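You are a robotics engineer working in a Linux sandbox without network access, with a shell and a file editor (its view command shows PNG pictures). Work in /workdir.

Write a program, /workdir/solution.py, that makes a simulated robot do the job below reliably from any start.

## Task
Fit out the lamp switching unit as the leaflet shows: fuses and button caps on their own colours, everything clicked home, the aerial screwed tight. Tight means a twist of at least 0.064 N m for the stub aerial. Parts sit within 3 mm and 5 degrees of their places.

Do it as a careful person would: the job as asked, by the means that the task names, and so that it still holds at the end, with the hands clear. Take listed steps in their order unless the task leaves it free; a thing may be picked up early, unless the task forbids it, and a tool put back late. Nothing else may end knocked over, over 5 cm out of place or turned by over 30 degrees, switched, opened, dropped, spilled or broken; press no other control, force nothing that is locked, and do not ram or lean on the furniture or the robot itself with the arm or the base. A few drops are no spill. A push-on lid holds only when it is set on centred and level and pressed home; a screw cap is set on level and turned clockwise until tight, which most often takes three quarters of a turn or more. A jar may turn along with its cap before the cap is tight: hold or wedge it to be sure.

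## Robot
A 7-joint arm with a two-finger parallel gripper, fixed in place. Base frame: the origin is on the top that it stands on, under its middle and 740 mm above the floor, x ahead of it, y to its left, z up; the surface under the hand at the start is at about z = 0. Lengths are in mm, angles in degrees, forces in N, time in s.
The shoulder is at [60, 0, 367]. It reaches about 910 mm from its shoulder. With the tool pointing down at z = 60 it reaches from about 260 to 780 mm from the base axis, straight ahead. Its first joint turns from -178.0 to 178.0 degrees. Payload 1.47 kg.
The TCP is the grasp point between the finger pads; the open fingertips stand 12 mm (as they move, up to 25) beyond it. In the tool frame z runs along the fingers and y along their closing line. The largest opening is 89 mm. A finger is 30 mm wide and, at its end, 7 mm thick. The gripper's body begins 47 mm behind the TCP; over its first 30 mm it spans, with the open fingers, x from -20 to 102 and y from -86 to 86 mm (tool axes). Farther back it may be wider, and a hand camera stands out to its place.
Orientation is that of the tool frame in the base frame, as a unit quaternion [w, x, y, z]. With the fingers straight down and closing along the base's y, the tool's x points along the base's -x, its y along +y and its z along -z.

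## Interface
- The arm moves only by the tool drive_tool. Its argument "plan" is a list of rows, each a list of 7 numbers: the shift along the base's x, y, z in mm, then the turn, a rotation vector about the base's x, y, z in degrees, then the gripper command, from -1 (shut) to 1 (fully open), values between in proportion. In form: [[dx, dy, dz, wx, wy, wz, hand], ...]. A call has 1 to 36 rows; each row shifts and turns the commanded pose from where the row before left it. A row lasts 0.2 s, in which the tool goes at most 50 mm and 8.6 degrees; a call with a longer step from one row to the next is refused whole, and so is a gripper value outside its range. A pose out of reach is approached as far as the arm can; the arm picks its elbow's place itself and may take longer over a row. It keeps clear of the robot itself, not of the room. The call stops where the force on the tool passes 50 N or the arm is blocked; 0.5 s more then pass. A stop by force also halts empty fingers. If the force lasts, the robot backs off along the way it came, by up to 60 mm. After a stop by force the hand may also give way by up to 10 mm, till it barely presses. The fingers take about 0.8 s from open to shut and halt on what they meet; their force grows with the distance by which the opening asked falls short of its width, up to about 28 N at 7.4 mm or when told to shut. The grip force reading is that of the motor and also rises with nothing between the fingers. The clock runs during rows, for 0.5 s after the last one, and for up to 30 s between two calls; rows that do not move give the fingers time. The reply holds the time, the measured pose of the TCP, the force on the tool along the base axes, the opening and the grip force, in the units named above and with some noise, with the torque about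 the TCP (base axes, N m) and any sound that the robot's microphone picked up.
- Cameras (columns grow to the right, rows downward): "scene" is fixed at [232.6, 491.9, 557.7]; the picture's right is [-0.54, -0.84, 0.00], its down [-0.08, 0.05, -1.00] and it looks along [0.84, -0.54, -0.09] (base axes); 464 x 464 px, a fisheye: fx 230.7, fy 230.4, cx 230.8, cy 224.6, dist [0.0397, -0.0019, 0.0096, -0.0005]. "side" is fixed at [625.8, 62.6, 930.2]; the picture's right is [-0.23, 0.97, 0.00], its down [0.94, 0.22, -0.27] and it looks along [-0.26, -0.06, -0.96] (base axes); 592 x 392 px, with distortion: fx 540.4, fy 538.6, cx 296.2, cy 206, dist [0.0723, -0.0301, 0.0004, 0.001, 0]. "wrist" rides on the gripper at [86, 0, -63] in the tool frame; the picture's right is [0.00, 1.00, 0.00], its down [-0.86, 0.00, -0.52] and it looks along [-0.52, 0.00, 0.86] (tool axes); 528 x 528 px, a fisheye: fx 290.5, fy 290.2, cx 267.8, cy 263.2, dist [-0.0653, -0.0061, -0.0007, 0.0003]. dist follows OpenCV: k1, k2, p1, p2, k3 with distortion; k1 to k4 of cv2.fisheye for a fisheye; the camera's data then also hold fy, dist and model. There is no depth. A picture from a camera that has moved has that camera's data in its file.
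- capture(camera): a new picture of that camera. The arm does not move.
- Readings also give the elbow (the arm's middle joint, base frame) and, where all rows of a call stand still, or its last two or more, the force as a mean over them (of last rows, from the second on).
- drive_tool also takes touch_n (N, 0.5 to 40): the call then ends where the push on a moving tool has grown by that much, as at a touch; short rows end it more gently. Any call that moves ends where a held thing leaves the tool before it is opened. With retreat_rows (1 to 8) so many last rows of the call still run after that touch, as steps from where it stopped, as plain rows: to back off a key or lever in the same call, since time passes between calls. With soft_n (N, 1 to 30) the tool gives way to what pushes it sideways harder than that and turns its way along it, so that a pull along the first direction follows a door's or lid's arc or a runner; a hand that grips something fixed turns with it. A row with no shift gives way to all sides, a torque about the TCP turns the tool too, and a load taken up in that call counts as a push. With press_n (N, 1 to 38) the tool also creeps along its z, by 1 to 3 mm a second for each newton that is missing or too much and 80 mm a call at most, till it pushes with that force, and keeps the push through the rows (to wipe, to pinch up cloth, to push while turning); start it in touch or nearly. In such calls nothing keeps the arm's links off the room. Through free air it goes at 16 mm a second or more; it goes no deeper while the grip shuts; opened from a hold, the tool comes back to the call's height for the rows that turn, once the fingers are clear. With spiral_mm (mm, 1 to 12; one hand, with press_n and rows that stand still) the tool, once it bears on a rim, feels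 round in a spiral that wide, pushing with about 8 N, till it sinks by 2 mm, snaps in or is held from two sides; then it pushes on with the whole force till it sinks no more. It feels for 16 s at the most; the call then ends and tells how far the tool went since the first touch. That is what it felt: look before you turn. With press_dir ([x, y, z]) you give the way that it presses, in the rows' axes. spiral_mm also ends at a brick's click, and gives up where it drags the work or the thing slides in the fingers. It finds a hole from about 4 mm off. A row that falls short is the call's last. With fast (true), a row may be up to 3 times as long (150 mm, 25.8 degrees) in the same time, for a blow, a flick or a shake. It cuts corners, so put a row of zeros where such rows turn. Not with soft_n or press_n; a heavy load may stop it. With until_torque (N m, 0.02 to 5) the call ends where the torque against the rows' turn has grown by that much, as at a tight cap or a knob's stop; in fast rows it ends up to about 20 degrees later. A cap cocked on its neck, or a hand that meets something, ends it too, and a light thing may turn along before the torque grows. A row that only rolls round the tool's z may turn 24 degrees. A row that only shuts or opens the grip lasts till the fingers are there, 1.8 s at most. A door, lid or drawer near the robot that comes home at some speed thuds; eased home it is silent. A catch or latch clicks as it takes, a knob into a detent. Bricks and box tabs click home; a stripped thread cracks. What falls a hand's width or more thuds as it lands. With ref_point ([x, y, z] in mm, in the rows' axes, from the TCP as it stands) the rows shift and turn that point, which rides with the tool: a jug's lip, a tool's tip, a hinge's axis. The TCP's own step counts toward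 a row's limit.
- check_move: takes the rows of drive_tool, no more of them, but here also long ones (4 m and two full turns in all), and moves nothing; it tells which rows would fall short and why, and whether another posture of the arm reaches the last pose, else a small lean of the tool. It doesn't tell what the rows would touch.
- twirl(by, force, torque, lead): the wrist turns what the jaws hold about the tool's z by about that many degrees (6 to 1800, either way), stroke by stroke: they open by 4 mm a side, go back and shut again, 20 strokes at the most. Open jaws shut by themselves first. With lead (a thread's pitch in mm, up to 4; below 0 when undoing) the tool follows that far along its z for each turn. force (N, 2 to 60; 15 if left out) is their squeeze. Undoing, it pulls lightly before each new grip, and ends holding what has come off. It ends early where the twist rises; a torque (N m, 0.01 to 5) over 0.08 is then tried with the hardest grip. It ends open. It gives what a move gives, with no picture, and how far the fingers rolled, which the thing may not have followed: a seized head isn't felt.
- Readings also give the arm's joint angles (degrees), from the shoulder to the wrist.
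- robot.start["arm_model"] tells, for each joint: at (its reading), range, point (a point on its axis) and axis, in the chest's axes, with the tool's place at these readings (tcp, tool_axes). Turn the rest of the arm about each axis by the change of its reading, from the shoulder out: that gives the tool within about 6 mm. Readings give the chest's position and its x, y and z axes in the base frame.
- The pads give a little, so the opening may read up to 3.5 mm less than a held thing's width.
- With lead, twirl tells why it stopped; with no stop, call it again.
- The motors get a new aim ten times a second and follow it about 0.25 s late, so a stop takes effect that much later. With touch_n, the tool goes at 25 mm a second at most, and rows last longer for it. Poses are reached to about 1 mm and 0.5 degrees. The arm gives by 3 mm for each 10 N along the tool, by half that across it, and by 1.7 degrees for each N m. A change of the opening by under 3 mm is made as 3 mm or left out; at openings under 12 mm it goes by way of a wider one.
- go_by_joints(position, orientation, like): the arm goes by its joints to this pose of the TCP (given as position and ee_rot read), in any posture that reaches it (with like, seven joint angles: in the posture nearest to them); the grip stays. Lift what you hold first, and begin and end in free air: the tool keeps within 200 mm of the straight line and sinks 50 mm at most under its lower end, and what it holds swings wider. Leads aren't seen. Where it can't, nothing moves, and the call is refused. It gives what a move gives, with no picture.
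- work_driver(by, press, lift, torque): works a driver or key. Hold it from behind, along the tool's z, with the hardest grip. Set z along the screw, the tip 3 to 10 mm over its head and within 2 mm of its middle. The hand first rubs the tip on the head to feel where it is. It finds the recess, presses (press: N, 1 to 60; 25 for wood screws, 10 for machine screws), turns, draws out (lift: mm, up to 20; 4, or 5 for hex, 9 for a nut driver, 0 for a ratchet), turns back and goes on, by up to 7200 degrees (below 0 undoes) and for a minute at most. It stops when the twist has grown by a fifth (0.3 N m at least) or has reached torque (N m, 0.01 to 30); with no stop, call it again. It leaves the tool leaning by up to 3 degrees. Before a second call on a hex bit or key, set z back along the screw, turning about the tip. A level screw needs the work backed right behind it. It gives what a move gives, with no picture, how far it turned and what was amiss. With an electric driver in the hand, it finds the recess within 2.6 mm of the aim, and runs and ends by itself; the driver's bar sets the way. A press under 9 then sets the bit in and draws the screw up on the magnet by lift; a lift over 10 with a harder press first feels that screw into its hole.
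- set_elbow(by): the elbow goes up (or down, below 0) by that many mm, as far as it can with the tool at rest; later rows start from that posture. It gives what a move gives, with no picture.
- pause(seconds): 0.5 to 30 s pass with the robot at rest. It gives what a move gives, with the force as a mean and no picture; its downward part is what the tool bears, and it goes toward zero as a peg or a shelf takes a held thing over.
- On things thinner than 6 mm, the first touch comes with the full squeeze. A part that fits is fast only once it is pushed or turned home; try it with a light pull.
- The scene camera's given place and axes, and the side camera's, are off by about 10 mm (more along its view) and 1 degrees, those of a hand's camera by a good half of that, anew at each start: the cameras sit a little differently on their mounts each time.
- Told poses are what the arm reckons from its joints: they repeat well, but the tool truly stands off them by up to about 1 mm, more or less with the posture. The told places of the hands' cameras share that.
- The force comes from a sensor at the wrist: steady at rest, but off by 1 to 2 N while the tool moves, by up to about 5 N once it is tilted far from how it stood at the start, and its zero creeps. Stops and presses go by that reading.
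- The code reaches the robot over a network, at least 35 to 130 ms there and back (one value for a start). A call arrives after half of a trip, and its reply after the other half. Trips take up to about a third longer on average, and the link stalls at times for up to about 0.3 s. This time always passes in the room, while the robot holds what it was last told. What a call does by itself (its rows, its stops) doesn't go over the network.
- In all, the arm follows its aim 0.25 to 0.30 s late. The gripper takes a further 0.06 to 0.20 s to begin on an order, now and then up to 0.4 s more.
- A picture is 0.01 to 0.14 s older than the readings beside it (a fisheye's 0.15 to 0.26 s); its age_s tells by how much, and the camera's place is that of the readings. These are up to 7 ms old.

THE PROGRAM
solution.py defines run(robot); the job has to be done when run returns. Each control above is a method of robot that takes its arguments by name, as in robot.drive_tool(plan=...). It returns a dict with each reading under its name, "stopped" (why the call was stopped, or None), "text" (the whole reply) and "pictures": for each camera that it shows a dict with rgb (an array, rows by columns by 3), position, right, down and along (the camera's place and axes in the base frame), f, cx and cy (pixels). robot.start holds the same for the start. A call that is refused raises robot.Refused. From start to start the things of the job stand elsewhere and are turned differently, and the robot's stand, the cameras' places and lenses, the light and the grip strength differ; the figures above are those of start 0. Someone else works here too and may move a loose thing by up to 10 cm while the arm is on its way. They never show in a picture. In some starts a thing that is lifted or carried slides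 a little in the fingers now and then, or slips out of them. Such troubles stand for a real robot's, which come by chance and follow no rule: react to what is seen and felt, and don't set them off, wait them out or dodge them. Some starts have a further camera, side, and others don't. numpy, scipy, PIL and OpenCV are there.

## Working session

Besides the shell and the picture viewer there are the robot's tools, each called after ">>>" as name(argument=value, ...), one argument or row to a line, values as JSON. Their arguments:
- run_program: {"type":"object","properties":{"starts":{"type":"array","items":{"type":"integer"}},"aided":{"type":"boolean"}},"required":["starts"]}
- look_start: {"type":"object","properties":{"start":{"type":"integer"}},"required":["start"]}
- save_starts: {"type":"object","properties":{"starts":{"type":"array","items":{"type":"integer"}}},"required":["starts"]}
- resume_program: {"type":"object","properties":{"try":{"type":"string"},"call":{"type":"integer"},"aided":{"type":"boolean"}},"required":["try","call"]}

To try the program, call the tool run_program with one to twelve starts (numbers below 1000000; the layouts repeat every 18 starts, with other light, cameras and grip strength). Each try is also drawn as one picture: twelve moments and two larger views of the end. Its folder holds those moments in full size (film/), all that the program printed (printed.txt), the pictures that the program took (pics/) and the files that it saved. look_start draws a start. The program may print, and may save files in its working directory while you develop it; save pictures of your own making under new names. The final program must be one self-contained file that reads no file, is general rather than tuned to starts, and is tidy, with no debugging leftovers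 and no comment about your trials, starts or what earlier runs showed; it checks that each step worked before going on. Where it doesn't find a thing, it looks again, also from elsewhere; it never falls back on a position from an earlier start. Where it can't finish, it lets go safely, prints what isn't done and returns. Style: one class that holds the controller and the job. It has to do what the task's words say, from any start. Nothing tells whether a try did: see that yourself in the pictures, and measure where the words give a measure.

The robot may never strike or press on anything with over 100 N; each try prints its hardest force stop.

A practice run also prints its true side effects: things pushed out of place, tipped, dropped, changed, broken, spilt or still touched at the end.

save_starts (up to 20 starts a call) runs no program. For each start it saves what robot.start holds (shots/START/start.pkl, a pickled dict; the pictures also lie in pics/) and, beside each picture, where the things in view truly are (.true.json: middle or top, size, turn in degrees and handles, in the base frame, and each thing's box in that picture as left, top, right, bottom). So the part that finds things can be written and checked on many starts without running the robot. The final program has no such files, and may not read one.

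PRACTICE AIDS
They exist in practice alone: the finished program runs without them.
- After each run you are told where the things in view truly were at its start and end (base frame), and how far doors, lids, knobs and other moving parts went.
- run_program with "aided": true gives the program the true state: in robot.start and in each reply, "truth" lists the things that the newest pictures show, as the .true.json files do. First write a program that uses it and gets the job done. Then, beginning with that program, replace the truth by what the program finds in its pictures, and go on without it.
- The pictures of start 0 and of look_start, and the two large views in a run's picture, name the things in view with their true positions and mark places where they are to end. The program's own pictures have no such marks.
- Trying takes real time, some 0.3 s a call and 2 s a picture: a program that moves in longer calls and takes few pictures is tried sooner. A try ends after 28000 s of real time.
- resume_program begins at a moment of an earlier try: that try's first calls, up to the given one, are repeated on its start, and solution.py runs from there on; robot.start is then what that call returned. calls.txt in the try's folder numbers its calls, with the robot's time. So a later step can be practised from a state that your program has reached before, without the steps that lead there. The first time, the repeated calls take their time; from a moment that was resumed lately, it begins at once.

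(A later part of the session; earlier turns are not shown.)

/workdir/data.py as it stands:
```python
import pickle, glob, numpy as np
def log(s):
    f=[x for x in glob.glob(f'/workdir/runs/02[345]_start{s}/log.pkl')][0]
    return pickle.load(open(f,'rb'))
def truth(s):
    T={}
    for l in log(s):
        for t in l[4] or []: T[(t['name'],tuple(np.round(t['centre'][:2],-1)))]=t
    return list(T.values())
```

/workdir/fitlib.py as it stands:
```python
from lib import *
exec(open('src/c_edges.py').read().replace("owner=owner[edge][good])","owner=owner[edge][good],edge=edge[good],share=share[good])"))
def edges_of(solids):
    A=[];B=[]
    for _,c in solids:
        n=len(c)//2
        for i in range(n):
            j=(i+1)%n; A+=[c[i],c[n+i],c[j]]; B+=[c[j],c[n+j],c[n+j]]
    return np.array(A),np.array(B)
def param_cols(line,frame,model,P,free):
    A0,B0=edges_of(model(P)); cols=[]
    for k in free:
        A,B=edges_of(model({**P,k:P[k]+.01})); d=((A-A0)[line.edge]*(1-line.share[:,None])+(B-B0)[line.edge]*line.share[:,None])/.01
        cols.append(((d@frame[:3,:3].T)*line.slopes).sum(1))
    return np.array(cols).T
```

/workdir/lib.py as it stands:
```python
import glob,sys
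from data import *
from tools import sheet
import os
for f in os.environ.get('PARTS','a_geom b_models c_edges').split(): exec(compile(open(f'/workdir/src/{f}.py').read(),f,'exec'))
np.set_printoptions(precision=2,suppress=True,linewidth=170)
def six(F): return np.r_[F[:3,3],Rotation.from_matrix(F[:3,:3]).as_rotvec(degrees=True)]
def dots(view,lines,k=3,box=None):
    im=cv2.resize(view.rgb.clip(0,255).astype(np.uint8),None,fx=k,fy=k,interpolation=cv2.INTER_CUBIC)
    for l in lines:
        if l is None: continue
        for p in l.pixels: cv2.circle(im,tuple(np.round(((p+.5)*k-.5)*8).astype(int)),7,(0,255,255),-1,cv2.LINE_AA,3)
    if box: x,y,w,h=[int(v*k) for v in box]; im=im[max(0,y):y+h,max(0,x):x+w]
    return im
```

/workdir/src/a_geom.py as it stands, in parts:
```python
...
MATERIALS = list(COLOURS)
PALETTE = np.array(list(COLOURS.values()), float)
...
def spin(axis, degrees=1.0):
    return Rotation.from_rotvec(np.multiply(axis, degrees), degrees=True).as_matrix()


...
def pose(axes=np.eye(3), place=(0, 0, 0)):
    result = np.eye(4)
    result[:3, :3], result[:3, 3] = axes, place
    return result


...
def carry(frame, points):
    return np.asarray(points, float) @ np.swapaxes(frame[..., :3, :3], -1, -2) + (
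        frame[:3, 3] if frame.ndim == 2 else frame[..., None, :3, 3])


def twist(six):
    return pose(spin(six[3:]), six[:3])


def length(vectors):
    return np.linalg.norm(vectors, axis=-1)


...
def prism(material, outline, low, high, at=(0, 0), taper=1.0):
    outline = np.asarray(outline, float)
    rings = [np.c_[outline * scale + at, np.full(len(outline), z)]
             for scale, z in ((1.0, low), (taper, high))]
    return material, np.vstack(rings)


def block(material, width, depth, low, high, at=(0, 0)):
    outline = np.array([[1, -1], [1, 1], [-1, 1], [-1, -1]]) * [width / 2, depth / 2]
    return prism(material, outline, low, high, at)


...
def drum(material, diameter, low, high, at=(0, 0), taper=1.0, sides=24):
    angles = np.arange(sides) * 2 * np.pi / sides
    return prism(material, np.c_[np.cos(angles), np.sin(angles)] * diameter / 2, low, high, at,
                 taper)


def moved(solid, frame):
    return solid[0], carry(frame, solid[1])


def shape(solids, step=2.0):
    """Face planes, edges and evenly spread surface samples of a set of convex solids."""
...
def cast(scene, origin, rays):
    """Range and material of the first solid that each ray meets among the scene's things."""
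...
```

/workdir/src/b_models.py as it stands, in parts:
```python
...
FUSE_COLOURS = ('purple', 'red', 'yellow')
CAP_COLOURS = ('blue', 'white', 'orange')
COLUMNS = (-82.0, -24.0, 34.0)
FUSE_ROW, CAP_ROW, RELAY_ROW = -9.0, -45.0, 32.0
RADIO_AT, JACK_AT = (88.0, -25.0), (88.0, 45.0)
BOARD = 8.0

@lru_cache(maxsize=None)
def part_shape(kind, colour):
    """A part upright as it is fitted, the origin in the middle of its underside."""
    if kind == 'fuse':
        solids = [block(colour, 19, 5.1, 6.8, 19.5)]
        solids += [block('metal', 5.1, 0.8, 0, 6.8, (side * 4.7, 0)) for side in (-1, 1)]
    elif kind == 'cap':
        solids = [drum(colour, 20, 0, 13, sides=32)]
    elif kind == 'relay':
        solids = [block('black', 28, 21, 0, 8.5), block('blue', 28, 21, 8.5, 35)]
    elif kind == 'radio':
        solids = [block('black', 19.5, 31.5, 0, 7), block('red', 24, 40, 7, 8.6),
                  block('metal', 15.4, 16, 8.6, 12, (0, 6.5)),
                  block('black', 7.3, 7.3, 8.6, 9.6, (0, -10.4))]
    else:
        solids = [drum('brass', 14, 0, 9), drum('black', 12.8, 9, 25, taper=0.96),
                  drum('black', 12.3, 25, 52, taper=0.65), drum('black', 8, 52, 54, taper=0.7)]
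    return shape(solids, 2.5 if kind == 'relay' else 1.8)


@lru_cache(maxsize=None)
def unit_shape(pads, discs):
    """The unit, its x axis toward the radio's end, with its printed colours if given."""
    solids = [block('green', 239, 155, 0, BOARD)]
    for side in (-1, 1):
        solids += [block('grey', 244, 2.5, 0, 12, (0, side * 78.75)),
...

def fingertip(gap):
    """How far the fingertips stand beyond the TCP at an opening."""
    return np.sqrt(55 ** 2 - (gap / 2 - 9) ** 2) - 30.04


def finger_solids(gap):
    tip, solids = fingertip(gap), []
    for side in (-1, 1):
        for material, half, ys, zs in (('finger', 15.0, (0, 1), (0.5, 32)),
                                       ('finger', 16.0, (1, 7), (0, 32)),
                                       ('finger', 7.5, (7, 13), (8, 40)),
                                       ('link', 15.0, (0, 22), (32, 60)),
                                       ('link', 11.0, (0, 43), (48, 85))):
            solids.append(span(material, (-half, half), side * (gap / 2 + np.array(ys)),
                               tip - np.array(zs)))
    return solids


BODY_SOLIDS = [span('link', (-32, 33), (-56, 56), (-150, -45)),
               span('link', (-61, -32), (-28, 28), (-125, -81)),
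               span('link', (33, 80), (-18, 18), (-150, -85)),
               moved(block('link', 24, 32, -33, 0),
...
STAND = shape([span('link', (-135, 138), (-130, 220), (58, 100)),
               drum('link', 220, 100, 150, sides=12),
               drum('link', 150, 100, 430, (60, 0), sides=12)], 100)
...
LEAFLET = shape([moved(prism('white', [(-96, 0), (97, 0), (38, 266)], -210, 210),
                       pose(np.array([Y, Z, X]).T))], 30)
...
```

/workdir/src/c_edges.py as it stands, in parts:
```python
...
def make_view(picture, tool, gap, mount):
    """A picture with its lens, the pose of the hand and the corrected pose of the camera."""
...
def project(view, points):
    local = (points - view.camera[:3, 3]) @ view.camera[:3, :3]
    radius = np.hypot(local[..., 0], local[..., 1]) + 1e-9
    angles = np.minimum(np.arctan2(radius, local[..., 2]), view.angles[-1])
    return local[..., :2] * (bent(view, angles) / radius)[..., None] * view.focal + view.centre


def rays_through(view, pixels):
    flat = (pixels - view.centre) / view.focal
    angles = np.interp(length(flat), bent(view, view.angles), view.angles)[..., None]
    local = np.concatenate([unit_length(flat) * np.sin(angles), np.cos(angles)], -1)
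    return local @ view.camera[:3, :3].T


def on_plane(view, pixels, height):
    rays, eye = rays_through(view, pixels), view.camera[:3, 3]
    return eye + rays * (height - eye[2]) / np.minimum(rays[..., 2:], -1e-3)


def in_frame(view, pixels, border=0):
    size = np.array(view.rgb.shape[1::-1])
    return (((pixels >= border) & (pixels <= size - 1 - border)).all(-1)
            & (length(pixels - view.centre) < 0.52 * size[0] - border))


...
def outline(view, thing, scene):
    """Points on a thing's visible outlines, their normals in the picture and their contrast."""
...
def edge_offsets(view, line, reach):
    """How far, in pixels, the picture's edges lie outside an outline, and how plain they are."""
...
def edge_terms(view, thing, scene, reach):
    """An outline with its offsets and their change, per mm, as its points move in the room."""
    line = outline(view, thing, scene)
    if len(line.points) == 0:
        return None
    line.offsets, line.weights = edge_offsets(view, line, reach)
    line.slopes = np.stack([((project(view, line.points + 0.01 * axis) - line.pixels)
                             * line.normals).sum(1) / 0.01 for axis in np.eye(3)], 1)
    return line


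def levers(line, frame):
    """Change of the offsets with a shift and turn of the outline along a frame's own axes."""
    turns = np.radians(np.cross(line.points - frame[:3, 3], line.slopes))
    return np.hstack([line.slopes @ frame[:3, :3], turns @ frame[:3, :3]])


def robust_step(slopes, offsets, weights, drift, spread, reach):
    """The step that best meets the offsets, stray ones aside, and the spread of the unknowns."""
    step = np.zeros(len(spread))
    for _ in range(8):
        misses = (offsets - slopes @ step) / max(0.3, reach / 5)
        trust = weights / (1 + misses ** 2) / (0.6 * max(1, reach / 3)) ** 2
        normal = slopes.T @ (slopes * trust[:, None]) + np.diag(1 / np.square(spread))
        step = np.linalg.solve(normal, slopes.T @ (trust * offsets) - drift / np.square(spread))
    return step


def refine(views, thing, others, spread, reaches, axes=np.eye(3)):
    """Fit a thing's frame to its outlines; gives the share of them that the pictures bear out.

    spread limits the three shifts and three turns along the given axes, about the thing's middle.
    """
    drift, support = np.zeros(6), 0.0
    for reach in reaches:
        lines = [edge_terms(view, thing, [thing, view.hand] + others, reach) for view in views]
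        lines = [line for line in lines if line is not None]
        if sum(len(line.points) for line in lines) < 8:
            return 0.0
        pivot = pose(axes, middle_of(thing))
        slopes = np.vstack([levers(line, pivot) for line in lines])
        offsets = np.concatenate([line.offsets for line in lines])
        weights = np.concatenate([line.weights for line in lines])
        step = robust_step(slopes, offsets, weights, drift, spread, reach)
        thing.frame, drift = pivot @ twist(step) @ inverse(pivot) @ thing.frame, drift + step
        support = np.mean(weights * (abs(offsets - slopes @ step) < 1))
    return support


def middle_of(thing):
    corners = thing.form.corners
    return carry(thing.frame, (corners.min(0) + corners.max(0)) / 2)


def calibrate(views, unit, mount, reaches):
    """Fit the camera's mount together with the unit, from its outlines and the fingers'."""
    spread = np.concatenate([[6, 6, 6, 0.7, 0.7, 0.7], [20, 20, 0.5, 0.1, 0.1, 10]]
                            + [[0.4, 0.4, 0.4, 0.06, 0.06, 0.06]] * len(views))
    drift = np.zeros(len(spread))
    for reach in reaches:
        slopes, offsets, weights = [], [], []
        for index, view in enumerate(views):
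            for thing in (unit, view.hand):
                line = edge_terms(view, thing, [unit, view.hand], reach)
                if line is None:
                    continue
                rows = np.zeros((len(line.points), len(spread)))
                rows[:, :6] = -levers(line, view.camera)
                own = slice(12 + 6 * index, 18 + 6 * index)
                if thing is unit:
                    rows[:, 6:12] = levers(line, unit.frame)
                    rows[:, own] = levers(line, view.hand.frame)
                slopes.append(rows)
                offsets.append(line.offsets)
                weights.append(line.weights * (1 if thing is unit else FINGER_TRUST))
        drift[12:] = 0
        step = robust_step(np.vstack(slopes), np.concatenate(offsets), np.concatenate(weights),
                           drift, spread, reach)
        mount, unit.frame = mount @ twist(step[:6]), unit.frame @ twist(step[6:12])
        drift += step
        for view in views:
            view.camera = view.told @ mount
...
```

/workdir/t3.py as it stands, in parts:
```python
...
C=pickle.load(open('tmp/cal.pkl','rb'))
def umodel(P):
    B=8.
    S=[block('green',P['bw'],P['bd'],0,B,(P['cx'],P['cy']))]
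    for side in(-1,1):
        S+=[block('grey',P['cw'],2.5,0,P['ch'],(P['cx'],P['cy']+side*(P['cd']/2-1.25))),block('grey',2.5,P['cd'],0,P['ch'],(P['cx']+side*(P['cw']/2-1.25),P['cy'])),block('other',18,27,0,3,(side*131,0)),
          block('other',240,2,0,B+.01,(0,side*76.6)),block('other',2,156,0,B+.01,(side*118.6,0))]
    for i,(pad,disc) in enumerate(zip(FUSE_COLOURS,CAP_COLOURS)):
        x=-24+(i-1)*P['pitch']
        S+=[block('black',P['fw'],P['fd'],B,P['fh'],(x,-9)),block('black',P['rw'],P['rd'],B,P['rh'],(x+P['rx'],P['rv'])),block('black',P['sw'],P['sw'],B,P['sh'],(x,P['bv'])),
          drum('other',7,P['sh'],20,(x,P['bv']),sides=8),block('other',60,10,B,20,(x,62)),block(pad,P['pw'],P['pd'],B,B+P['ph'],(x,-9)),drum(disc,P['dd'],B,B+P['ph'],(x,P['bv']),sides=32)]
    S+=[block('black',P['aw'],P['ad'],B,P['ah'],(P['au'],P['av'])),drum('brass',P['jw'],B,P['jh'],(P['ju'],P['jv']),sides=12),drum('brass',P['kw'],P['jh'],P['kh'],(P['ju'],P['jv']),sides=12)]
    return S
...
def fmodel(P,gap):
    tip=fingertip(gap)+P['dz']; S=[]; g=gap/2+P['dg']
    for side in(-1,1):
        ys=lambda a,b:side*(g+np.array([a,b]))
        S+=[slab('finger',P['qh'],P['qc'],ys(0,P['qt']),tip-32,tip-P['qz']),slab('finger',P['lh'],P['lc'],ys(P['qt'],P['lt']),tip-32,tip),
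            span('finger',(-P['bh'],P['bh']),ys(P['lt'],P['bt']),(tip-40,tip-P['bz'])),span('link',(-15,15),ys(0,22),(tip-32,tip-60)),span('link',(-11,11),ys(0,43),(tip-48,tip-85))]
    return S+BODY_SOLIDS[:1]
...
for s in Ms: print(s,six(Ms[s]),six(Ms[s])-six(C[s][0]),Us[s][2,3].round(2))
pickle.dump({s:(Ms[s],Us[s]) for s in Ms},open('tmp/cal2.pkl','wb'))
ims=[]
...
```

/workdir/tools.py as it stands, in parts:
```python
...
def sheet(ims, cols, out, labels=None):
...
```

View /workdir/tmp/a.png

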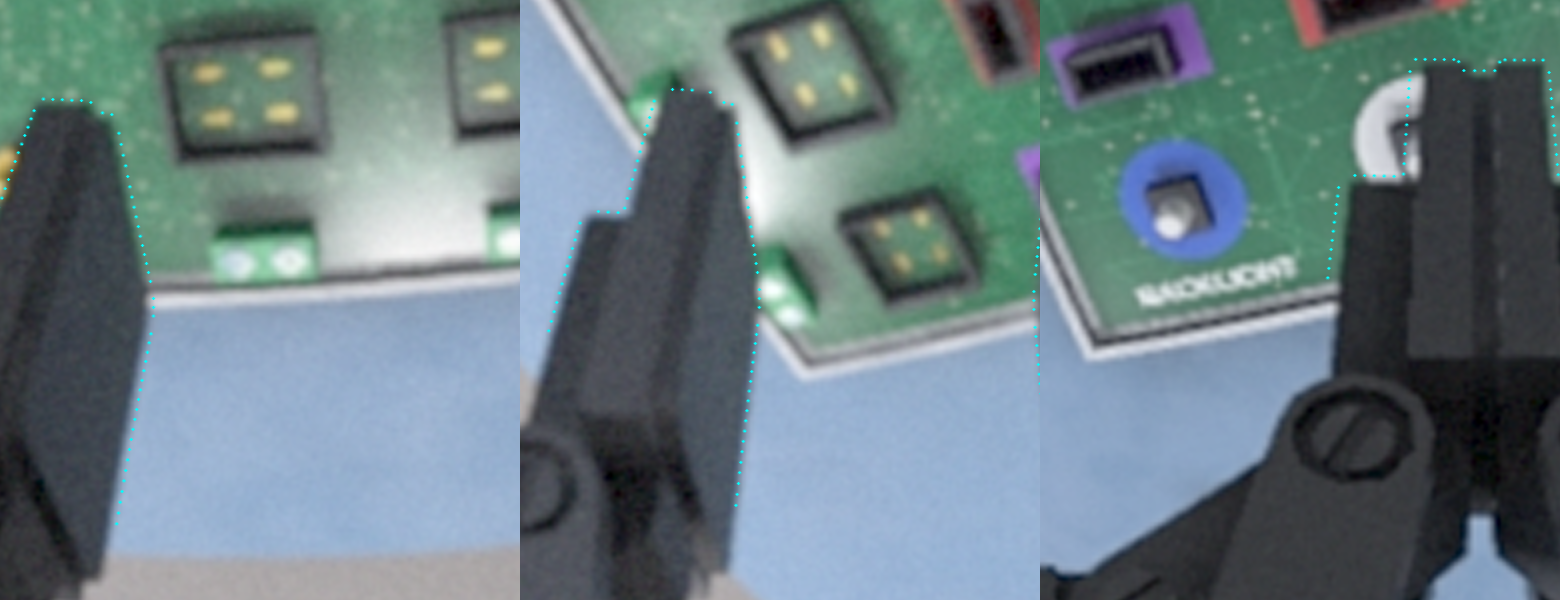

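```bash
cd /workdir && cat > t4.py <<'EOF'
from fitlib import *
src=open('t3.py').read(); exec(src[src.index('def umodel'):src.index('PU=dict')])
PU=dict(bw=239,bd=155,cx=0,cy=0,cw=243,cd=159,ch=13.2,pitch=58,fw=24.65,fd=10.4,fh=17.5,rw=33.3,rd=26.1,rh=15.2,rx=0,rv=32,sw=13.2,sh=14.3,bv=-45,pw=36,pd=16.1,ph=.4,dd=29.8,aw=24.8,ad=36.5,ah=13.3,au=88,av=-25,jw=6.3,jh=18,ju=88,jv=45,kw=5.8,kh=19.4)
PF=dict(dz=-.2,dg=0,qh=15,qc=2,qt=2,qz=1,lh=16,lc=2.3,lt=7,bh=8,bt=13.8,bz=11)
form=shape(umodel(PU),30); C=pickle.load(open('tmp/cal2.pkl','rb')); R={}
for s in range(18):
    L=[l for l in log(s) if l[0] in('unit','inner','start')]; V=[make_view(l[1],l[3],l[2],C[s][0]) for l in L]
    unit=Record(form=form,frame=C[s][1]); M=calibrate(V,unit,C[s][0],(3,2,2)); o=[]
    for l,v in zip(L,V):
        if l[0]!='unit': continue
        v.hand.form=shape(fmodel(PF,l[2]),40); e=edge_terms(v,v.hand,[unit,v.hand],4)
        for k in np.unique(e.edge):
            m=(e.edge==k)&(e.weights>.5)
            if m.sum()>=2: R.setdefault((int(k),int(e.owner[e.edge==k][0]),round(l[2],-1)),[]).append((np.median(e.offsets[m]),m.sum(),*e.normals[m][0]))
for k in sorted(R):
    a=np.array(R[k])
    if len(a)>8: print(k,len(a),'n',a[:,1].mean().round(),'normal',a[:,2:].mean(0),'med',np.median(a[:,0]).round(2),'sd',a[:,0].std().round(2))
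EOF
time python t4.py
```

```text
(6, 0, 30.0) 27 n 11.0 normal [ 0.99 -0.1 ] med 0.66 sd 0.51
(6, 0, 50.0) 34 n 11.0 normal [ 0.99 -0.17] med 0.72 sd 0.59
(6, 0, 90.0) 34 n 13.0 normal [ 0.95 -0.33] med 0.7 sd 0.53
(9, 0, 30.0) 16 n 2.0 normal [ 1. -0.] med 0.62 sd 0.56
(9, 0, 50.0) 30 n 2.0 normal [ 1. -0.] med 0.65 sd 0.69
(9, 0, 90.0) 28 n 2.0 normal [ 1.   -0.02] med 0.76 sd 0.49
(12, 0, 30.0) 29 n 16.0 normal [0.99 0.1 ] med 0.8 sd 0.54
(12, 0, 50.0) 36 n 17.0 normal [0.99 0.16] med 0.76 sd 0.56
(12, 0, 90.0) 34 n 20.0 normal [0.96 0.26] med 0.89 sd 0.5
(19, 1, 0.0) 17 n 9.0 normal [-1.   -0.07] med -3.25 sd 0.68
(19, 1, 30.0) 29 n 9.0 normal [-0.98 -0.22] med -0.97 sd 0.87
(19, 1, 50.0) 35 n 10.0 normal [-0.95 -0.3 ] med -0.76 sd 0.71
(19, 1, 90.0) 34 n 12.0 normal [-0.91 -0.4 ] med -1.26 sd 0.55
(20, 1, 0.0) 15 n 3.0 normal [ 0. -1.] med -0.61 sd 0.6
(20, 1, 30.0) 12 n 3.0 normal [ 0.02 -1.  ] med -0.63 sd 0.63
(20, 1, 50.0) 26 n 3.0 normal [ 0.03 -1.  ] med -0.49 sd 0.57
(20, 1, 90.0) 26 n 4.0 normal [ 0.07 -1.  ] med -0.52 sd 0.58
(37, 2, 30.0) 24 n 3.0 normal [ 0.05 -1.  ] med -0.84 sd 1.2
(37, 2, 50.0) 28 n 2.0 normal [ 0.07 -1.  ] med -0.48 sd 0.55
(47, 2, 0.0) 15 n 10.0 normal [-0.99 -0.11] med -2.92 sd 0.55
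(47, 2, 30.0) 28 n 10.0 normal [-0.97 -0.24] med -0.57 sd 0.61
(47, 2, 50.0) 36 n 12.0 normal [-0.95 -0.3 ] med -0.54 sd 0.63
(47, 2, 90.0) 33 n 13.0 normal [-0.93 -0.37] med -0.9 sd 0.54
(79, 5, 30.0) 29 n 11.0 normal [-0.99 -0.11] med -0.5 sd 0.41
(79, 5, 50.0) 35 n 12.0 normal [-0.98 -0.18] med -0.26 sd 0.47
(79, 5, 90.0) 34 n 15.0 normal [-0.94 -0.33] med -0.45 sd 0.43
(82, 5, 30.0) 23 n 2.0 normal [-1. -0.] med -0.54 sd 0.45
(82, 5, 50.0) 32 n 2.0 normal [-1. -0.] med -0.24 sd 0.97
(82, 5, 90.0) 32 n 2.0 normal [-1.   -0.02] med -0.46 sd 0.4
(85, 5, 30.0) 29 n 17.0 normal [-0.99  0.11] med -0.67 sd 0.4
(85, 5, 50.0) 36 n 19.0 normal [-0.98  0.18] med -0.51 sd 0.49
(85, 5, 90.0) 34 n 20.0 normal [-0.96  0.28] med -0.53 sd 0.46
(90, 6, 0.0) 16 n 7.0 normal [ 1.   -0.09] med -1.62 sd 0.63
(90, 6, 30.0) 26 n 10.0 normal [ 0.97 -0.23] med 0.53 sd 0.51
(90, 6, 50.0) 33 n 9.0 normal [ 0.95 -0.31] med 0.34 sd 0.58
(90, 6, 90.0) 34 n 13.0 normal [ 0.91 -0.42] med 0.15 sd 0.51
(92, 6, 30.0) 19 n 3.0 normal [-0.02 -1.  ] med -0.44 sd 0.63
(92, 6, 50.0) 27 n 3.0 normal [-0.03 -1.  ] med -0.1 sd 0.74
(92, 6, 90.0) 27 n 4.0 normal [-0.08 -1.  ] med -0.25 sd 0.64
(109, 7, 0.0) 17 n 5.0 normal [-0.02 -1.  ] med -1.03 sd 0.56
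(109, 7, 30.0) 21 n 3.0 normal [-0.05 -1.  ] med -0.68 sd 0.94
(109, 7, 50.0) 22 n 2.0 normal [-0.07 -1.  ] med -0.23 sd 0.49
(110, 7, 0.0) 17 n 7.0 normal [ 0.99 -0.13] med -1.4 sd 0.53
(110, 7, 30.0) 28 n 11.0 normal [ 0.97 -0.25] med 0.93 sd 0.53
(110, 7, 50.0) 36 n 12.0 normal [ 0.95 -0.31] med 0.59 sd 0.58
(110, 7, 90.0) 32 n 13.0 normal [ 0.92 -0.38] med 0.32 sd 0.53
real	0m10.662s
user	0m16.943s
sys	0m0.156s
```

```bash
cd /workdir && python - <<'EOF'
s=open('src/b_models.py').read()
a=s.index('@lru_cache(maxsize=None)\ndef unit_shape'); b=s.index('def fingertip')
s=s[:a]+'''@lru_cache(maxsize=None)
def unit_shape(pads=('other',) * 3, discs=('other',) * 3):
    """The unit, its x axis toward the radio's end, with its printed colours if given."""
    solids = [block('green', 234, 150, 0, BOARD)]
    for side in (-1, 1):
        solids += [block('grey', 243, 2.5, 0, 13.2, (0, side * 78.25)),
                   block('grey', 2.5, 159, 0, 13.2, (side * 120.25, 0)),
                   block('other', 238, 2, 0, BOARD, (0, side * 76)),
                   block('other', 2, 154, 0, BOARD, (side * 118, 0)),
                   block('other', 18, 27, 0, 3, (side * 131, 0))]
    for x, pad, disc in zip(COLUMNS, pads, discs):
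        solids += [block(pad, 36, 16.1, BOARD, BOARD + 0.4, (x, FUSE_ROW)),
                   drum(disc, 29.8, BOARD, BOARD + 0.4, (x, CAP_ROW), sides=32),
                   block('black', 24.7, 10.4, BOARD, 17.5, (x, FUSE_ROW)),
                   block('black', 33.3, 26.1, BOARD, 15.2, (x, RELAY_ROW)),
                   block('black', 13.2, 13.2, BOARD, 14.3, (x, CAP_ROW)),
                   drum('other', 7, 14.3, 20, (x, CAP_ROW), sides=8),
                   block('other', 22, 10, BOARD, 20, (x, 62))]
    solids += [block('black', 24.8, 36.5, BOARD, 13.3, RADIO_AT),
               drum('other', 10, BOARD, 11, JACK_AT, sides=6),
               drum('brass', 6.2, 11, 19.5, JACK_AT, sides=12)]
    return shape(solids, 6.0)


'''+s[b:]
a=s.index('def finger_solids'); b=s.index('BODY_SOLIDS =')
s=s[:a]+'''def finger_solids(gap):
    solids = []
    for side in (-1, 1):
        for material, half, corner, ys, (front, back) in (
                ('finger', 15, 2, (0, 2), (1.2, 32)), ('finger', 16, 2.3, (2, 7), (0.2, 32)),
                ('finger', 8, 0.1, (7, 13.8), (11, 40)), ('link', 15, 0.1, (0, 22), (32, 60)),
                ('link', 11, 0.1, (0, 43), (48, 85))):
            tip, root = fingertip(gap) - front, fingertip(gap) - back
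            profile = [(half, root), (half, tip - corner), (half - corner, tip),
                       (corner - half, tip), (-half, tip - corner), (-half, root)]
            solids.append(moved(prism(material, profile, *sorted(side * (gap / 2 + np.array(ys)))),
                                pose(spin(X, 90))))
    return solids


'''+s[b:]
open('src/b_models.py','w').write(s)
s=open('src/c_edges.py').read()
a=s.index('def calibrate')
s=s[:a]+'''def calibrate(views, unit, mount, reaches):
    """Fit the camera's mount together with the unit, allowing for the arm's small errors."""
    spread = np.concatenate([[6, 6, 6, 0.7, 0.7, 0.7], [20, 20, 0.5, 0.1, 0.1, 10]]
                            + [[0.4, 0.4, 0.4, 0.06, 0.06, 0.06]] * len(views))
    drift = np.zeros(len(spread))
    for reach in reaches:
        lines = [edge_terms(view, unit, [unit, view.hand], reach) for view in views]
        slopes = []
        for index, (view, line) in enumerate(zip(views, lines)):
            rows = np.zeros((len(line.points), len(views) + 2, 6))
            rows[:, 0], rows[:, 1] = -levers(line, view.camera), levers(line, unit.frame)
            rows[:, index + 2] = levers(line, view.hand.frame)
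            slopes.append(rows.reshape(-1, len(spread)))
        step = robust_step(np.vstack(slopes), *joined(lines), drift, spread, reach)
        mount, unit.frame = mount @ twist(step[:6]), unit.frame @ twist(step[6:12])
        drift[:12] += step[:12]
        for view in views:
            view.camera = view.told @ mount
    return mount
'''
s=s.replace('''    line = outline(view, thing, scene)
    if len(line.points) == 0:
        return None
    line.offsets, line.weights = edge_offsets(view, line, reach)
''','''    line = outline(view, thing, scene)
    line.offsets, line.weights = (edge_offsets(view, line, reach) if len(line.points)
                                  else np.zeros((2, 0)))
''')
s=s.replace('''def robust_step''','''def joined(lines):
    return (np.concatenate([line.offsets for line in lines]),
            np.concatenate([line.weights for line in lines]))


def robust_step''')
s=s.replace('''        lines = [line for line in lines if line is not None]
        if sum(len(line.points) for line in lines) < 8:
''','''        offsets, weights = joined(lines)
        if len(offsets) < 8:
''').replace('''        offsets = np.concatenate([line.offsets for line in lines])
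        weights = np.concatenate([line.weights for line in lines])
''','')
open('src/c_edges.py','w').write(s)
EOF
cat >> lib.py <<'EOF'
def true_part(t):
    n=t['name'].split(); R=spin(Z,t['yaw'])
    if n[-1]=='fuse': kind,col,R='fuse',n[0],R@spin(X,t['tilt'])
    elif n[-1]=='cap': kind,col='cap',n[0]; R=R@spin(X,t['tilt'])
    elif n[0]=='relay': kind,col,R='relay','blue',R@spin(X,t['tilt'])
    elif n[0]=='radio': kind,col='radio','red'; R=R@spin(X,t['tilt'])
    elif n[-1]=='aerial': kind,col,R='aerial','brass',R@spin(Z,90)@spin(X,t['tilt'])
    else: return None
    form=part_shape(kind,col); mid=(form.corners.min(0)+form.corners.max(0))/2
    F=pose(R,t['centre']-R@mid)
    if t['centre'][2]<12 and not(kind=='fuse' and t['centre'][2]>4): F[2,3]-=carry(F,form.corners)[:,2].min()
    return Record(kind=kind,colour=col,form=form,frame=F,name=t['name'])
EOF
cat > t5.py <<'EOF'
from lib import *
C=pickle.load(open('tmp/cal2.pkl','rb')); out={}; ims=[]
for s in range(18):
    L=log(s); V=[make_view(l[1],l[3],l[2],C[s][0]) for l in L]
    unit=Record(form=unit_shape(FUSE_COLOURS,CAP_COLOURS),frame=C[s][1]); M=calibrate([v for v,l in zip(V,L) if l[0] in('unit','inner','start')],unit,C[s][0],(3,2,2))
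    for v in V: v.camera=v.told@M
    P=[p for p in map(true_part,truth(s)) if p]; o=[]
    for p in P:
        d=[length(v.camera[:3,3]-middle_of(p)) if in_frame(v,project(v,middle_of(p)),20) and project(v,middle_of(p))[1]<400 else 1e9 for v in V]; near=[V[i] for i in np.argsort(d)[:3] if d[i]<1e8]
        F0=p.frame; m0=middle_of(p); lean=p.kind=='fuse' and m0[2]>4
        sup=refine(near,p,[unit],[3,3,3 if lean else .1,20 if lean else .1,20 if lean else .1,8],(3,2,2)); o.append(f"{p.kind[:3]} {sup:.2f} {length(middle_of(p)-m0):.1f}")
        if s in(5,7,9,13) and p.name=='red fuse' or s in (0,3) and p.kind in('aerial','radio') or s==2 and p.name in('red fuse','white button cap') or s==1 and p is P[0] or s==6 and p.kind=='aerial':
            v=near[0]; c=project(v,middle_of(p)); ims.append(dots(v,[outline(v,p,[p,v.hand])],4,(c[0]-45,c[1]-45,90,90)))
    print(s,' | '.join(o)); out[s]=(M,unit.frame,[(p.kind,p.colour,p.frame) for p in P])
pickle.dump(out,open('tmp/cal3.pkl','wb')); sheet(ims,4,'tmp/a.png')
print([(t['name'],t['size'],t['tilt']) for t in truth(5)])
EOF
time python t5.py
```

```text
0 rel 0.92 0.9 | rel 0.86 0.5 | rel 0.85 0.2 | fus 0.76 0.5 | fus 0.86 0.0 | fus 0.95 1.2 | cap 0.64 0.7 | cap 0.61 0.8 | cap 0.76 0.6 | rad 0.89 1.7 | aer 0.76 0.4Traceback (most recent call last):
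  File "/workdir/t5.py", line 7, in <module>
    P=[p for p in map(true_part,truth(s)) if p]; o=[]
                  ~~~^^^^^^^^^^^^^^^^^^^^
  File "/workdir/lib.py", line 16, in true_part
    n=t['name'].split(); R=spin(Z,t['yaw'])
                                  ~^^^^^^^
KeyError: 'yaw'

real	0m1.488s
user	0m2.191s
sys	0m0.128s
```

View /workdir/tmp/a.png

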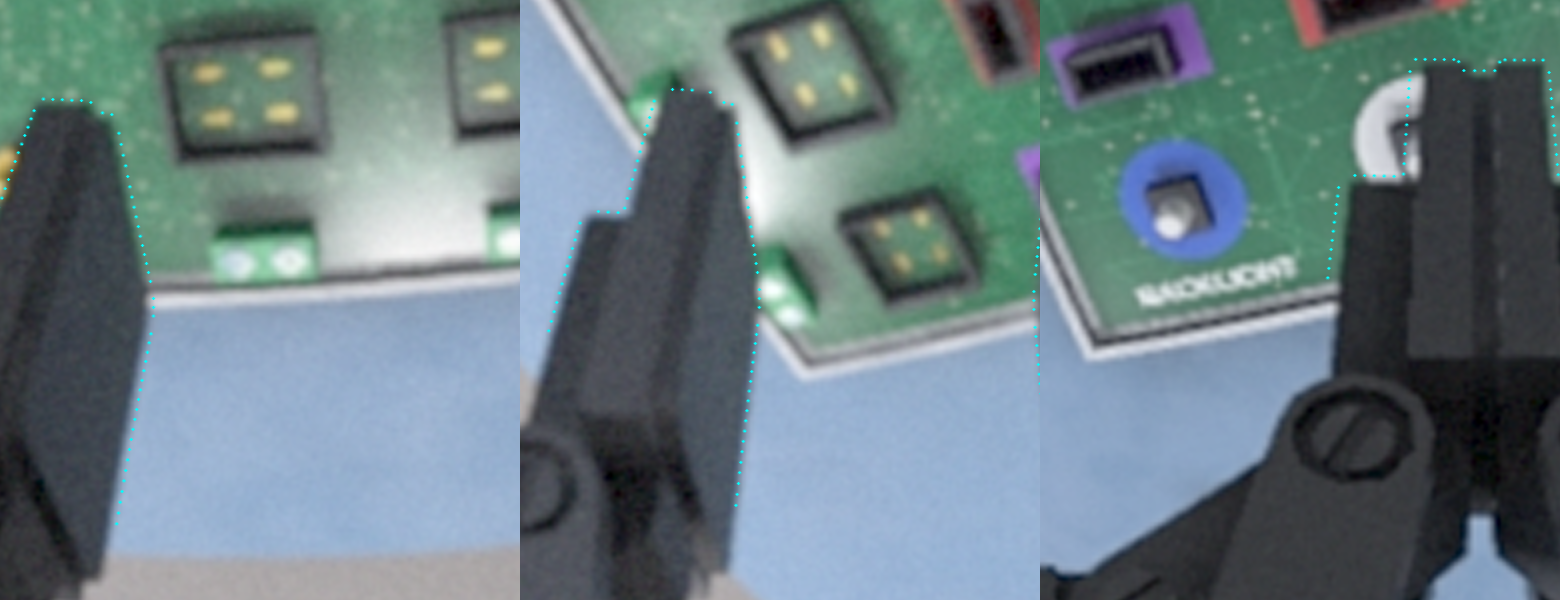

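```bash
cd /workdir && sed -i "s/n=t\['name'\].split(); R=spin(Z,t\['yaw'\])/n=t['name'].split(); R=spin(Z,t.get('yaw',0))/" lib.py && time python t5.py
```

```text
0 rel 0.92 0.9 | rel 0.86 0.5 | rel 0.85 0.2 | fus 0.76 0.5 | fus 0.86 0.0 | fus 0.95 1.2 | cap 0.64 0.7 | cap 0.61 0.8 | cap 0.76 0.6 | rad 0.89 1.7 | aer 0.76 0.4
1 rel 0.93 1.2 | rel 0.87 1.2 | rel 0.83 1.1 | fus 0.66 0.7 | fus 0.88 0.6 | fus 0.62 0.8 | cap 0.72 1.5 | cap 0.53 0.8 | cap 0.91 1.4 | rad 0.88 1.0 | aer 0.77 0.8
2 rel 0.78 1.1 | rel 0.74 0.4 | rel 0.63 0.3 | fus 0.75 0.6 | fus 0.74 1.0 | fus 0.61 1.2 | cap 0.61 1.2 | cap 0.58 0.8 | cap 0.81 0.4 | rad 0.73 0.3 | aer 0.74 0.3
3 rel 0.81 1.6 | rel 0.95 1.8 | rel 0.87 0.4 | fus 0.68 0.9 | fus 0.74 0.7 | fus 0.83 1.5 | cap 0.53 1.1 | cap 0.70 0.4 | cap 0.83 1.6 | rad 0.77 1.8 | aer 0.61 1.4
4 rel 0.70 3.0 | rel 0.86 0.7 | rel 0.74 0.9 | fus 0.64 2.0 | fus 0.72 0.6 | fus 0.68 0.6 | cap 0.75 0.6 | cap 0.66 0.9 | cap 0.96 1.0 | rad 0.74 4.1 | aer 0.72 0.9
5 rel 0.72 0.1 | rel 0.74 1.3 | rel 0.75 0.7 | fus 0.82 0.5 | fus 0.83 0.9 | fus 0.85 0.1 | cap 0.74 0.7 | cap 0.70 0.9 | cap 0.98 0.8 | rad 0.82 1.0 | aer 0.71 0.5
6 rel 0.79 1.0 | rel 0.74 1.1 | rel 0.71 0.8 | fus 0.63 1.1 | fus 0.79 3.6 | fus 0.68 2.0 | cap 0.85 0.5 | cap 0.62 1.0 | cap 0.96 1.5 | rad 0.79 2.2 | aer 0.86 2.3
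7 rel 0.83 1.6 | rel 0.94 0.9 | rel 0.85 1.2 | fus 0.65 1.9 | fus 0.67 3.8 | fus 0.83 2.4 | cap 0.74 1.0 | cap 0.75 0.7 | cap 0.88 1.1 | rad 0.86 2.1 | aer 0.69 2.1
8 rel 0.76 1.0 | rel 0.70 0.8 | rel 0.81 0.8 | fus 0.76 0.9 | fus 0.89 0.5 | fus 0.56 2.3 | cap 0.71 1.1 | cap 0.53 0.6 | cap 0.88 0.1 | rad 0.80 0.4 | aer 0.80 0.5
9 rel 0.86 0.3 | rel 0.60 0.8 | rel 0.70 1.1 | fus 0.71 1.2 | fus 0.72 1.9 | fus 0.80 1.2 | cap 0.72 2.0 | cap 0.78 0.5 | cap 0.71 0.8 | rad 0.79 0.6 | aer 0.65 0.5
10 rel 0.69 0.9 | rel 0.78 1.1 | rel 0.75 0.8 | fus 0.77 0.9 | fus 0.88 0.3 | fus 0.74 0.8 | cap 0.51 0.2 | cap 0.56 0.3 | cap 0.59 0.6 | rad 0.76 1.8 | aer 0.68 0.8
11 rel 0.78 0.2 | rel 0.78 0.1 | rel 0.71 1.1 | fus 0.61 1.7 | fus 0.64 0.7 | fus 0.56 1.1 | cap 0.48 1.8 | cap 0.44 2.7 | cap 0.57 0.7 | rad 0.85 2.2 | aer 0.52 1.4
12 rel 0.71 2.2 | rel 0.71 1.1 | rel 0.82 0.8 | fus 0.76 0.2 | fus 0.88 0.3 | fus 0.84 0.8 | cap 0.61 0.7 | cap 0.62 2.9 | cap 0.73 0.4 | rad 0.76 0.3 | aer 0.73 0.4
13 rel 0.85 2.4 | rel 0.79 2.5 | rel 0.70 2.5 | fus 0.85 1.4 | fus 0.79 1.0 | fus 0.55 1.1 | cap 0.50 1.1 | cap 0.66 2.8 | cap 0.58 1.5 | rad 0.83 1.1 | aer 0.64 3.6
14 rel 0.75 1.9 | rel 0.80 1.6 | rel 0.88 0.7 | fus 0.75 0.3 | fus 0.80 0.2 | fus 0.83 0.7 | cap 0.75 2.1 | cap 0.60 0.2 | cap 0.96 2.7 | rad 0.85 0.8 | aer 0.89 0.6
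15 rel 0.60 0.6 | rel 0.59 1.4 | rel 0.91 0.8 | fus 0.67 0.8 | fus 0.84 0.6 | fus 0.70 0.6 | cap 0.62 0.7 | cap 0.58 0.7 | cap 0.73 1.4 | rad 0.75 0.2 | aer 0.55 1.7
16 rel 0.65 0.6 | rel 0.69 0.2 | rel 0.62 0.7 | fus 0.65 1.0 | fus 0.69 1.5 | fus 0.70 0.4 | cap 0.74 1.9 | cap 0.45 0.9 | cap 0.84 1.8 | rad 0.54 1.2 | aer 0.64 0.5
17 rel 0.68 1.2 | rel 0.70 0.6 | rel 0.66 1.0 | fus 0.59 1.3 | fus 0.90 0.4 | fus 0.73 0.4 | cap 0.78 1.0 | cap 0.70 0.9 | cap 0.70 0.9 | rad 0.87 1.5 | aer 0.80 1.0Traceback (most recent call last):
  File "/workdir/t5.py", line 16, in <module>
    print([(t['name'],t['size'],t['tilt']) for t in truth(5)])
                      ~^^^^^^^^
KeyError: 'size'

real	0m12.539s
user	0m18.085s
sys	0m0.268s
```

View /workdir/tmp/a.png

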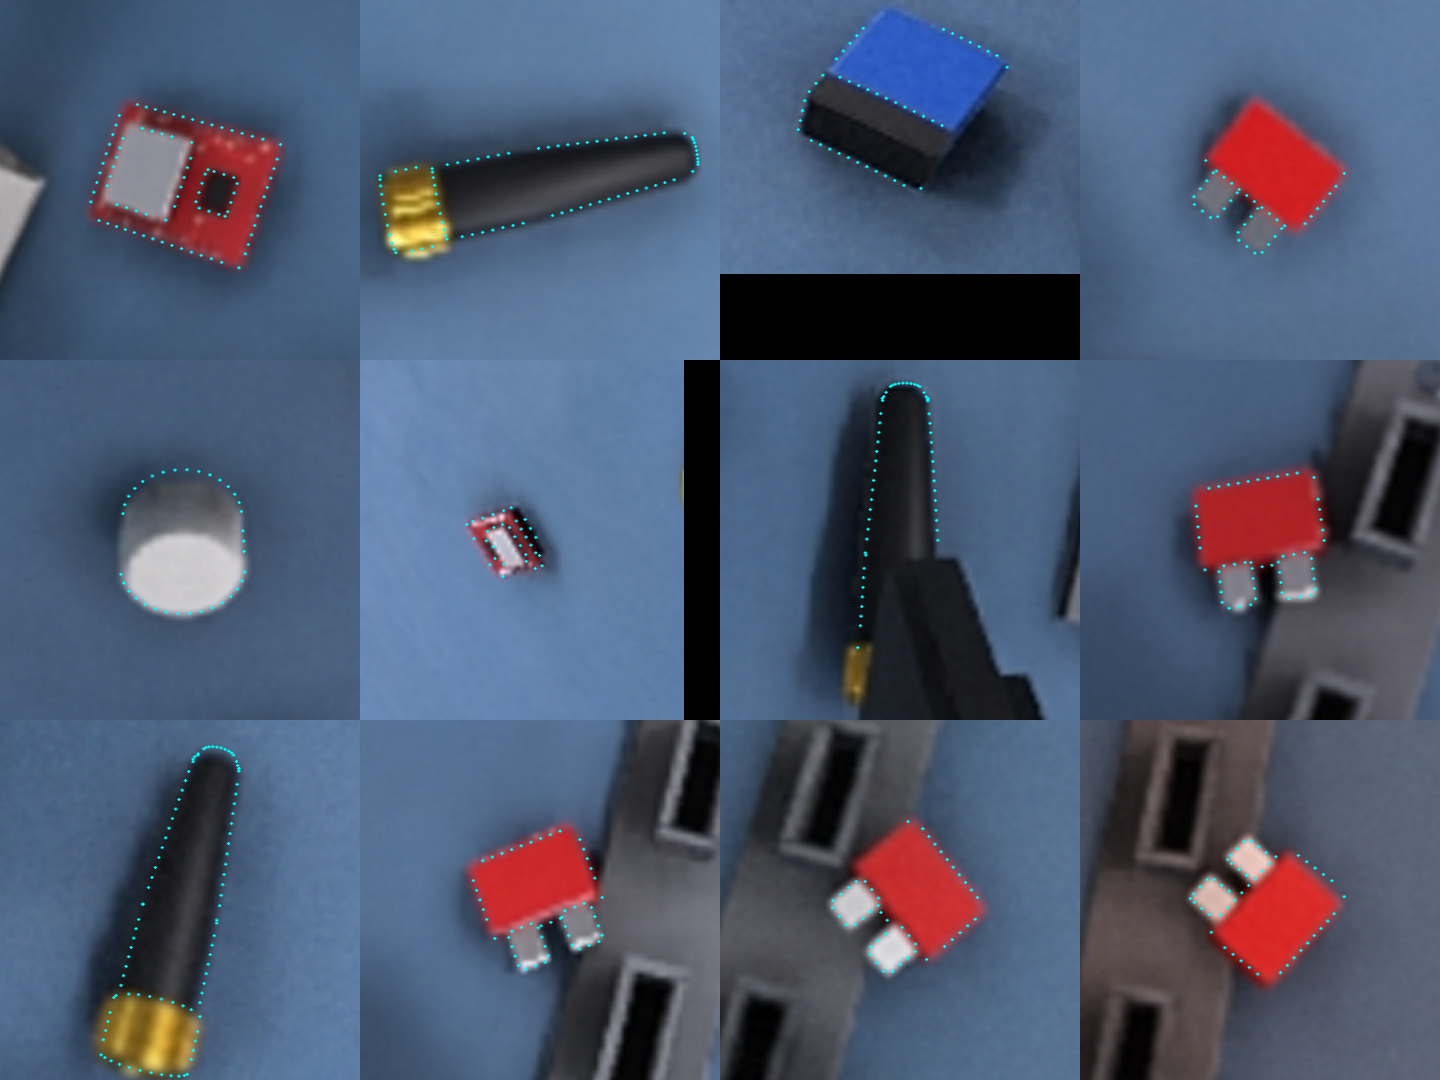

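```bash
cd /workdir && cat > t6.py <<'EOF'
from lib import *
C=pickle.load(open('tmp/cal3.pkl','rb')); D={}; meds=[]
grid=np.stack(np.meshgrid(np.arange(528.),np.arange(528.)),-1)
rng=np.random.default_rng(0)
for s in range(18):
    M,U,P=C[s]; unit=Record(form=unit_shape(FUSE_COLOURS,CAP_COLOURS),frame=U); parts=[Record(form=part_shape(k,c),frame=F) for k,c,F in P]
    lf=[t for t in truth(s) if t['name']=='leaflet'][0]; leaf=Record(form=LEAFLET,frame=pose(spin(Z,lf['yaw']),lf['centre'][:2]+[0]))
    ms=[]
    for l in log(s):
        v=make_view(l[1],l[3],l[2],M); rays=rays_through(v,grid.reshape(-1,2))
        r1,m1=cast([unit,v.hand,Record(form=STAND,frame=np.eye(4)),leaf],v.camera[:3,3],rays); r2,m2=cast(parts,v.camera[:3,3],rays)
        rl,_=cast([leaf],v.camera[:3,3],rays)
        lab=np.where(r2<r1,m2+20,np.where((rl<=r1)&np.isfinite(rl),19,m1)).reshape(528,528).astype(np.uint8); ok=in_frame(v,grid,3)&(grid[...,1]<400)
        W=on_plane(v,grid,0)[...,:2]; dmin=np.min([length(W[::4,::4]-p.frame[:2,3]) for p in parts],0); near=cv2.resize((dmin<70).astype(np.uint8),(528,528),interpolation=0)>0
        rgb=v.rgb; R,G,B=rgb.transpose(2,0,1); tb=(B>1.35*R)&(B<2.6*R)&(G>1.1*R)&(G<.88*B)&(G>.6*B)&(B>50)&ok
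        if tb.sum()<3000: continue
        med=np.median(rgb[tb],0); ms.append(med); n=rgb*(PALETTE[0]/med)
        for m in np.unique(lab):
            k=cv2.erode((lab==m).astype(np.uint8),np.ones((3,3) if m not in(0,19) else (7,7)))>0; k&=ok
            if m==0: k&=near
            x=n[k]
            if len(x): D.setdefault(int(m),[]).append(x[rng.permutation(len(x))[:150 if m>=20 else 400]])
    ms=np.array(ms); print(s,ms.mean(0).round(),'lum',ms.mean(1).min().round(),ms.mean(1).max().round(),'r/g',(ms[:,0]/ms[:,1]).min().round(2),(ms[:,0]/ms[:,1]).max().round(2),'b/g',(ms[:,2]/ms[:,1]).min().round(2),(ms[:,2]/ms[:,1]).max().round(2))
D={k:np.vstack(v) for k,v in D.items()}; pickle.dump(D,open('tmp/cols.pkl','wb'))
EOF
time python t6.py; cat > t7.py <<'EOF'
from lib import *
D=pickle.load(open('tmp/cols.pkl','rb')); ims=[];lb=[]
for k in sorted(D):
    x=D[k]; S=x.sum(1)+30; a=(x[:,0]-x[:,1])/S; b=(x[:,2]-(x[:,0]+x[:,1])/2)/S; l=np.log(S/355)
    name='leaflet' if k==19 else MATERIALS[k%20]+('*' if k>=20 else '')
    if name in('link','other','finger','blue','orange','purple','red','yellow','white','brass'): continue
    im=np.full((260,520,3),40,np.uint8); im[130]=70; im[:,130]=70; im[:,260]=200;im[:,390]=70
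    for (u,v,o) in((a*230,b*230,130),(l*65,b*230,390)):
        im[np.clip(130-v,0,259).astype(int),np.clip(u+130,0,259).astype(int)+o-130]=np.clip(x*1.1+40,0,255)
    ims.append(im); lb.append(name)
sheet(ims,3,'tmp/a.png',lb)
EOF
python t7.py
```

```text
0 [ 81. 108. 142.] lum 93.0 132.0 r/g 0.73 0.77 b/g 1.29 1.34
1 [ 75.  99. 129.] lum 82.0 122.0 r/g 0.74 0.78 b/g 1.29 1.33
2 [ 89. 119. 156.] lum 98.0 141.0 r/g 0.74 0.76 b/g 1.3 1.34
3 [ 81. 110. 146.] lum 96.0 132.0 r/g 0.73 0.76 b/g 1.3 1.35
4 [ 84. 112. 145.] lum 95.0 131.0 r/g 0.73 0.77 b/g 1.27 1.32
5 [ 79. 102. 135.] lum 95.0 117.0 r/g 0.75 0.79 b/g 1.31 1.36
6 [ 85. 114. 150.] lum 93.0 135.0 r/g 0.74 0.76 b/g 1.31 1.34
7 [ 92. 121. 159.] lum 92.0 139.0 r/g 0.74 0.77 b/g 1.29 1.35
8 [ 91. 122. 163.] lum 101.0 147.0 r/g 0.73 0.76 b/g 1.32 1.36
9 [ 82. 109. 141.] lum 98.0 132.0 r/g 0.74 0.77 b/g 1.27 1.32
10 [ 89. 115. 152.] lum 98.0 141.0 r/g 0.77 0.79 b/g 1.31 1.34
11 [ 80. 107. 141.] lum 93.0 130.0 r/g 0.73 0.75 b/g 1.29 1.34
12 [ 88. 116. 147.] lum 89.0 139.0 r/g 0.74 0.77 b/g 1.25 1.32
13 [ 80.  92. 112.] lum 80.0 117.0 r/g 0.87 0.88 b/g 1.21 1.25
14 [ 73. 101. 137.] lum 85.0 126.0 r/g 0.72 0.74 b/g 1.34 1.39
15 [ 82. 109. 141.] lum 93.0 128.0 r/g 0.74 0.76 b/g 1.28 1.32
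16 [ 87. 116. 150.] lum 91.0 138.0 r/g 0.73 0.76 b/g 1.27 1.32
17 [ 85. 116. 155.] lum 98.0 143.0 r/g 0.72 0.74 b/g 1.33 1.35
real	1m2.865s
user	2m2.610s
sys	0m1.311s
```

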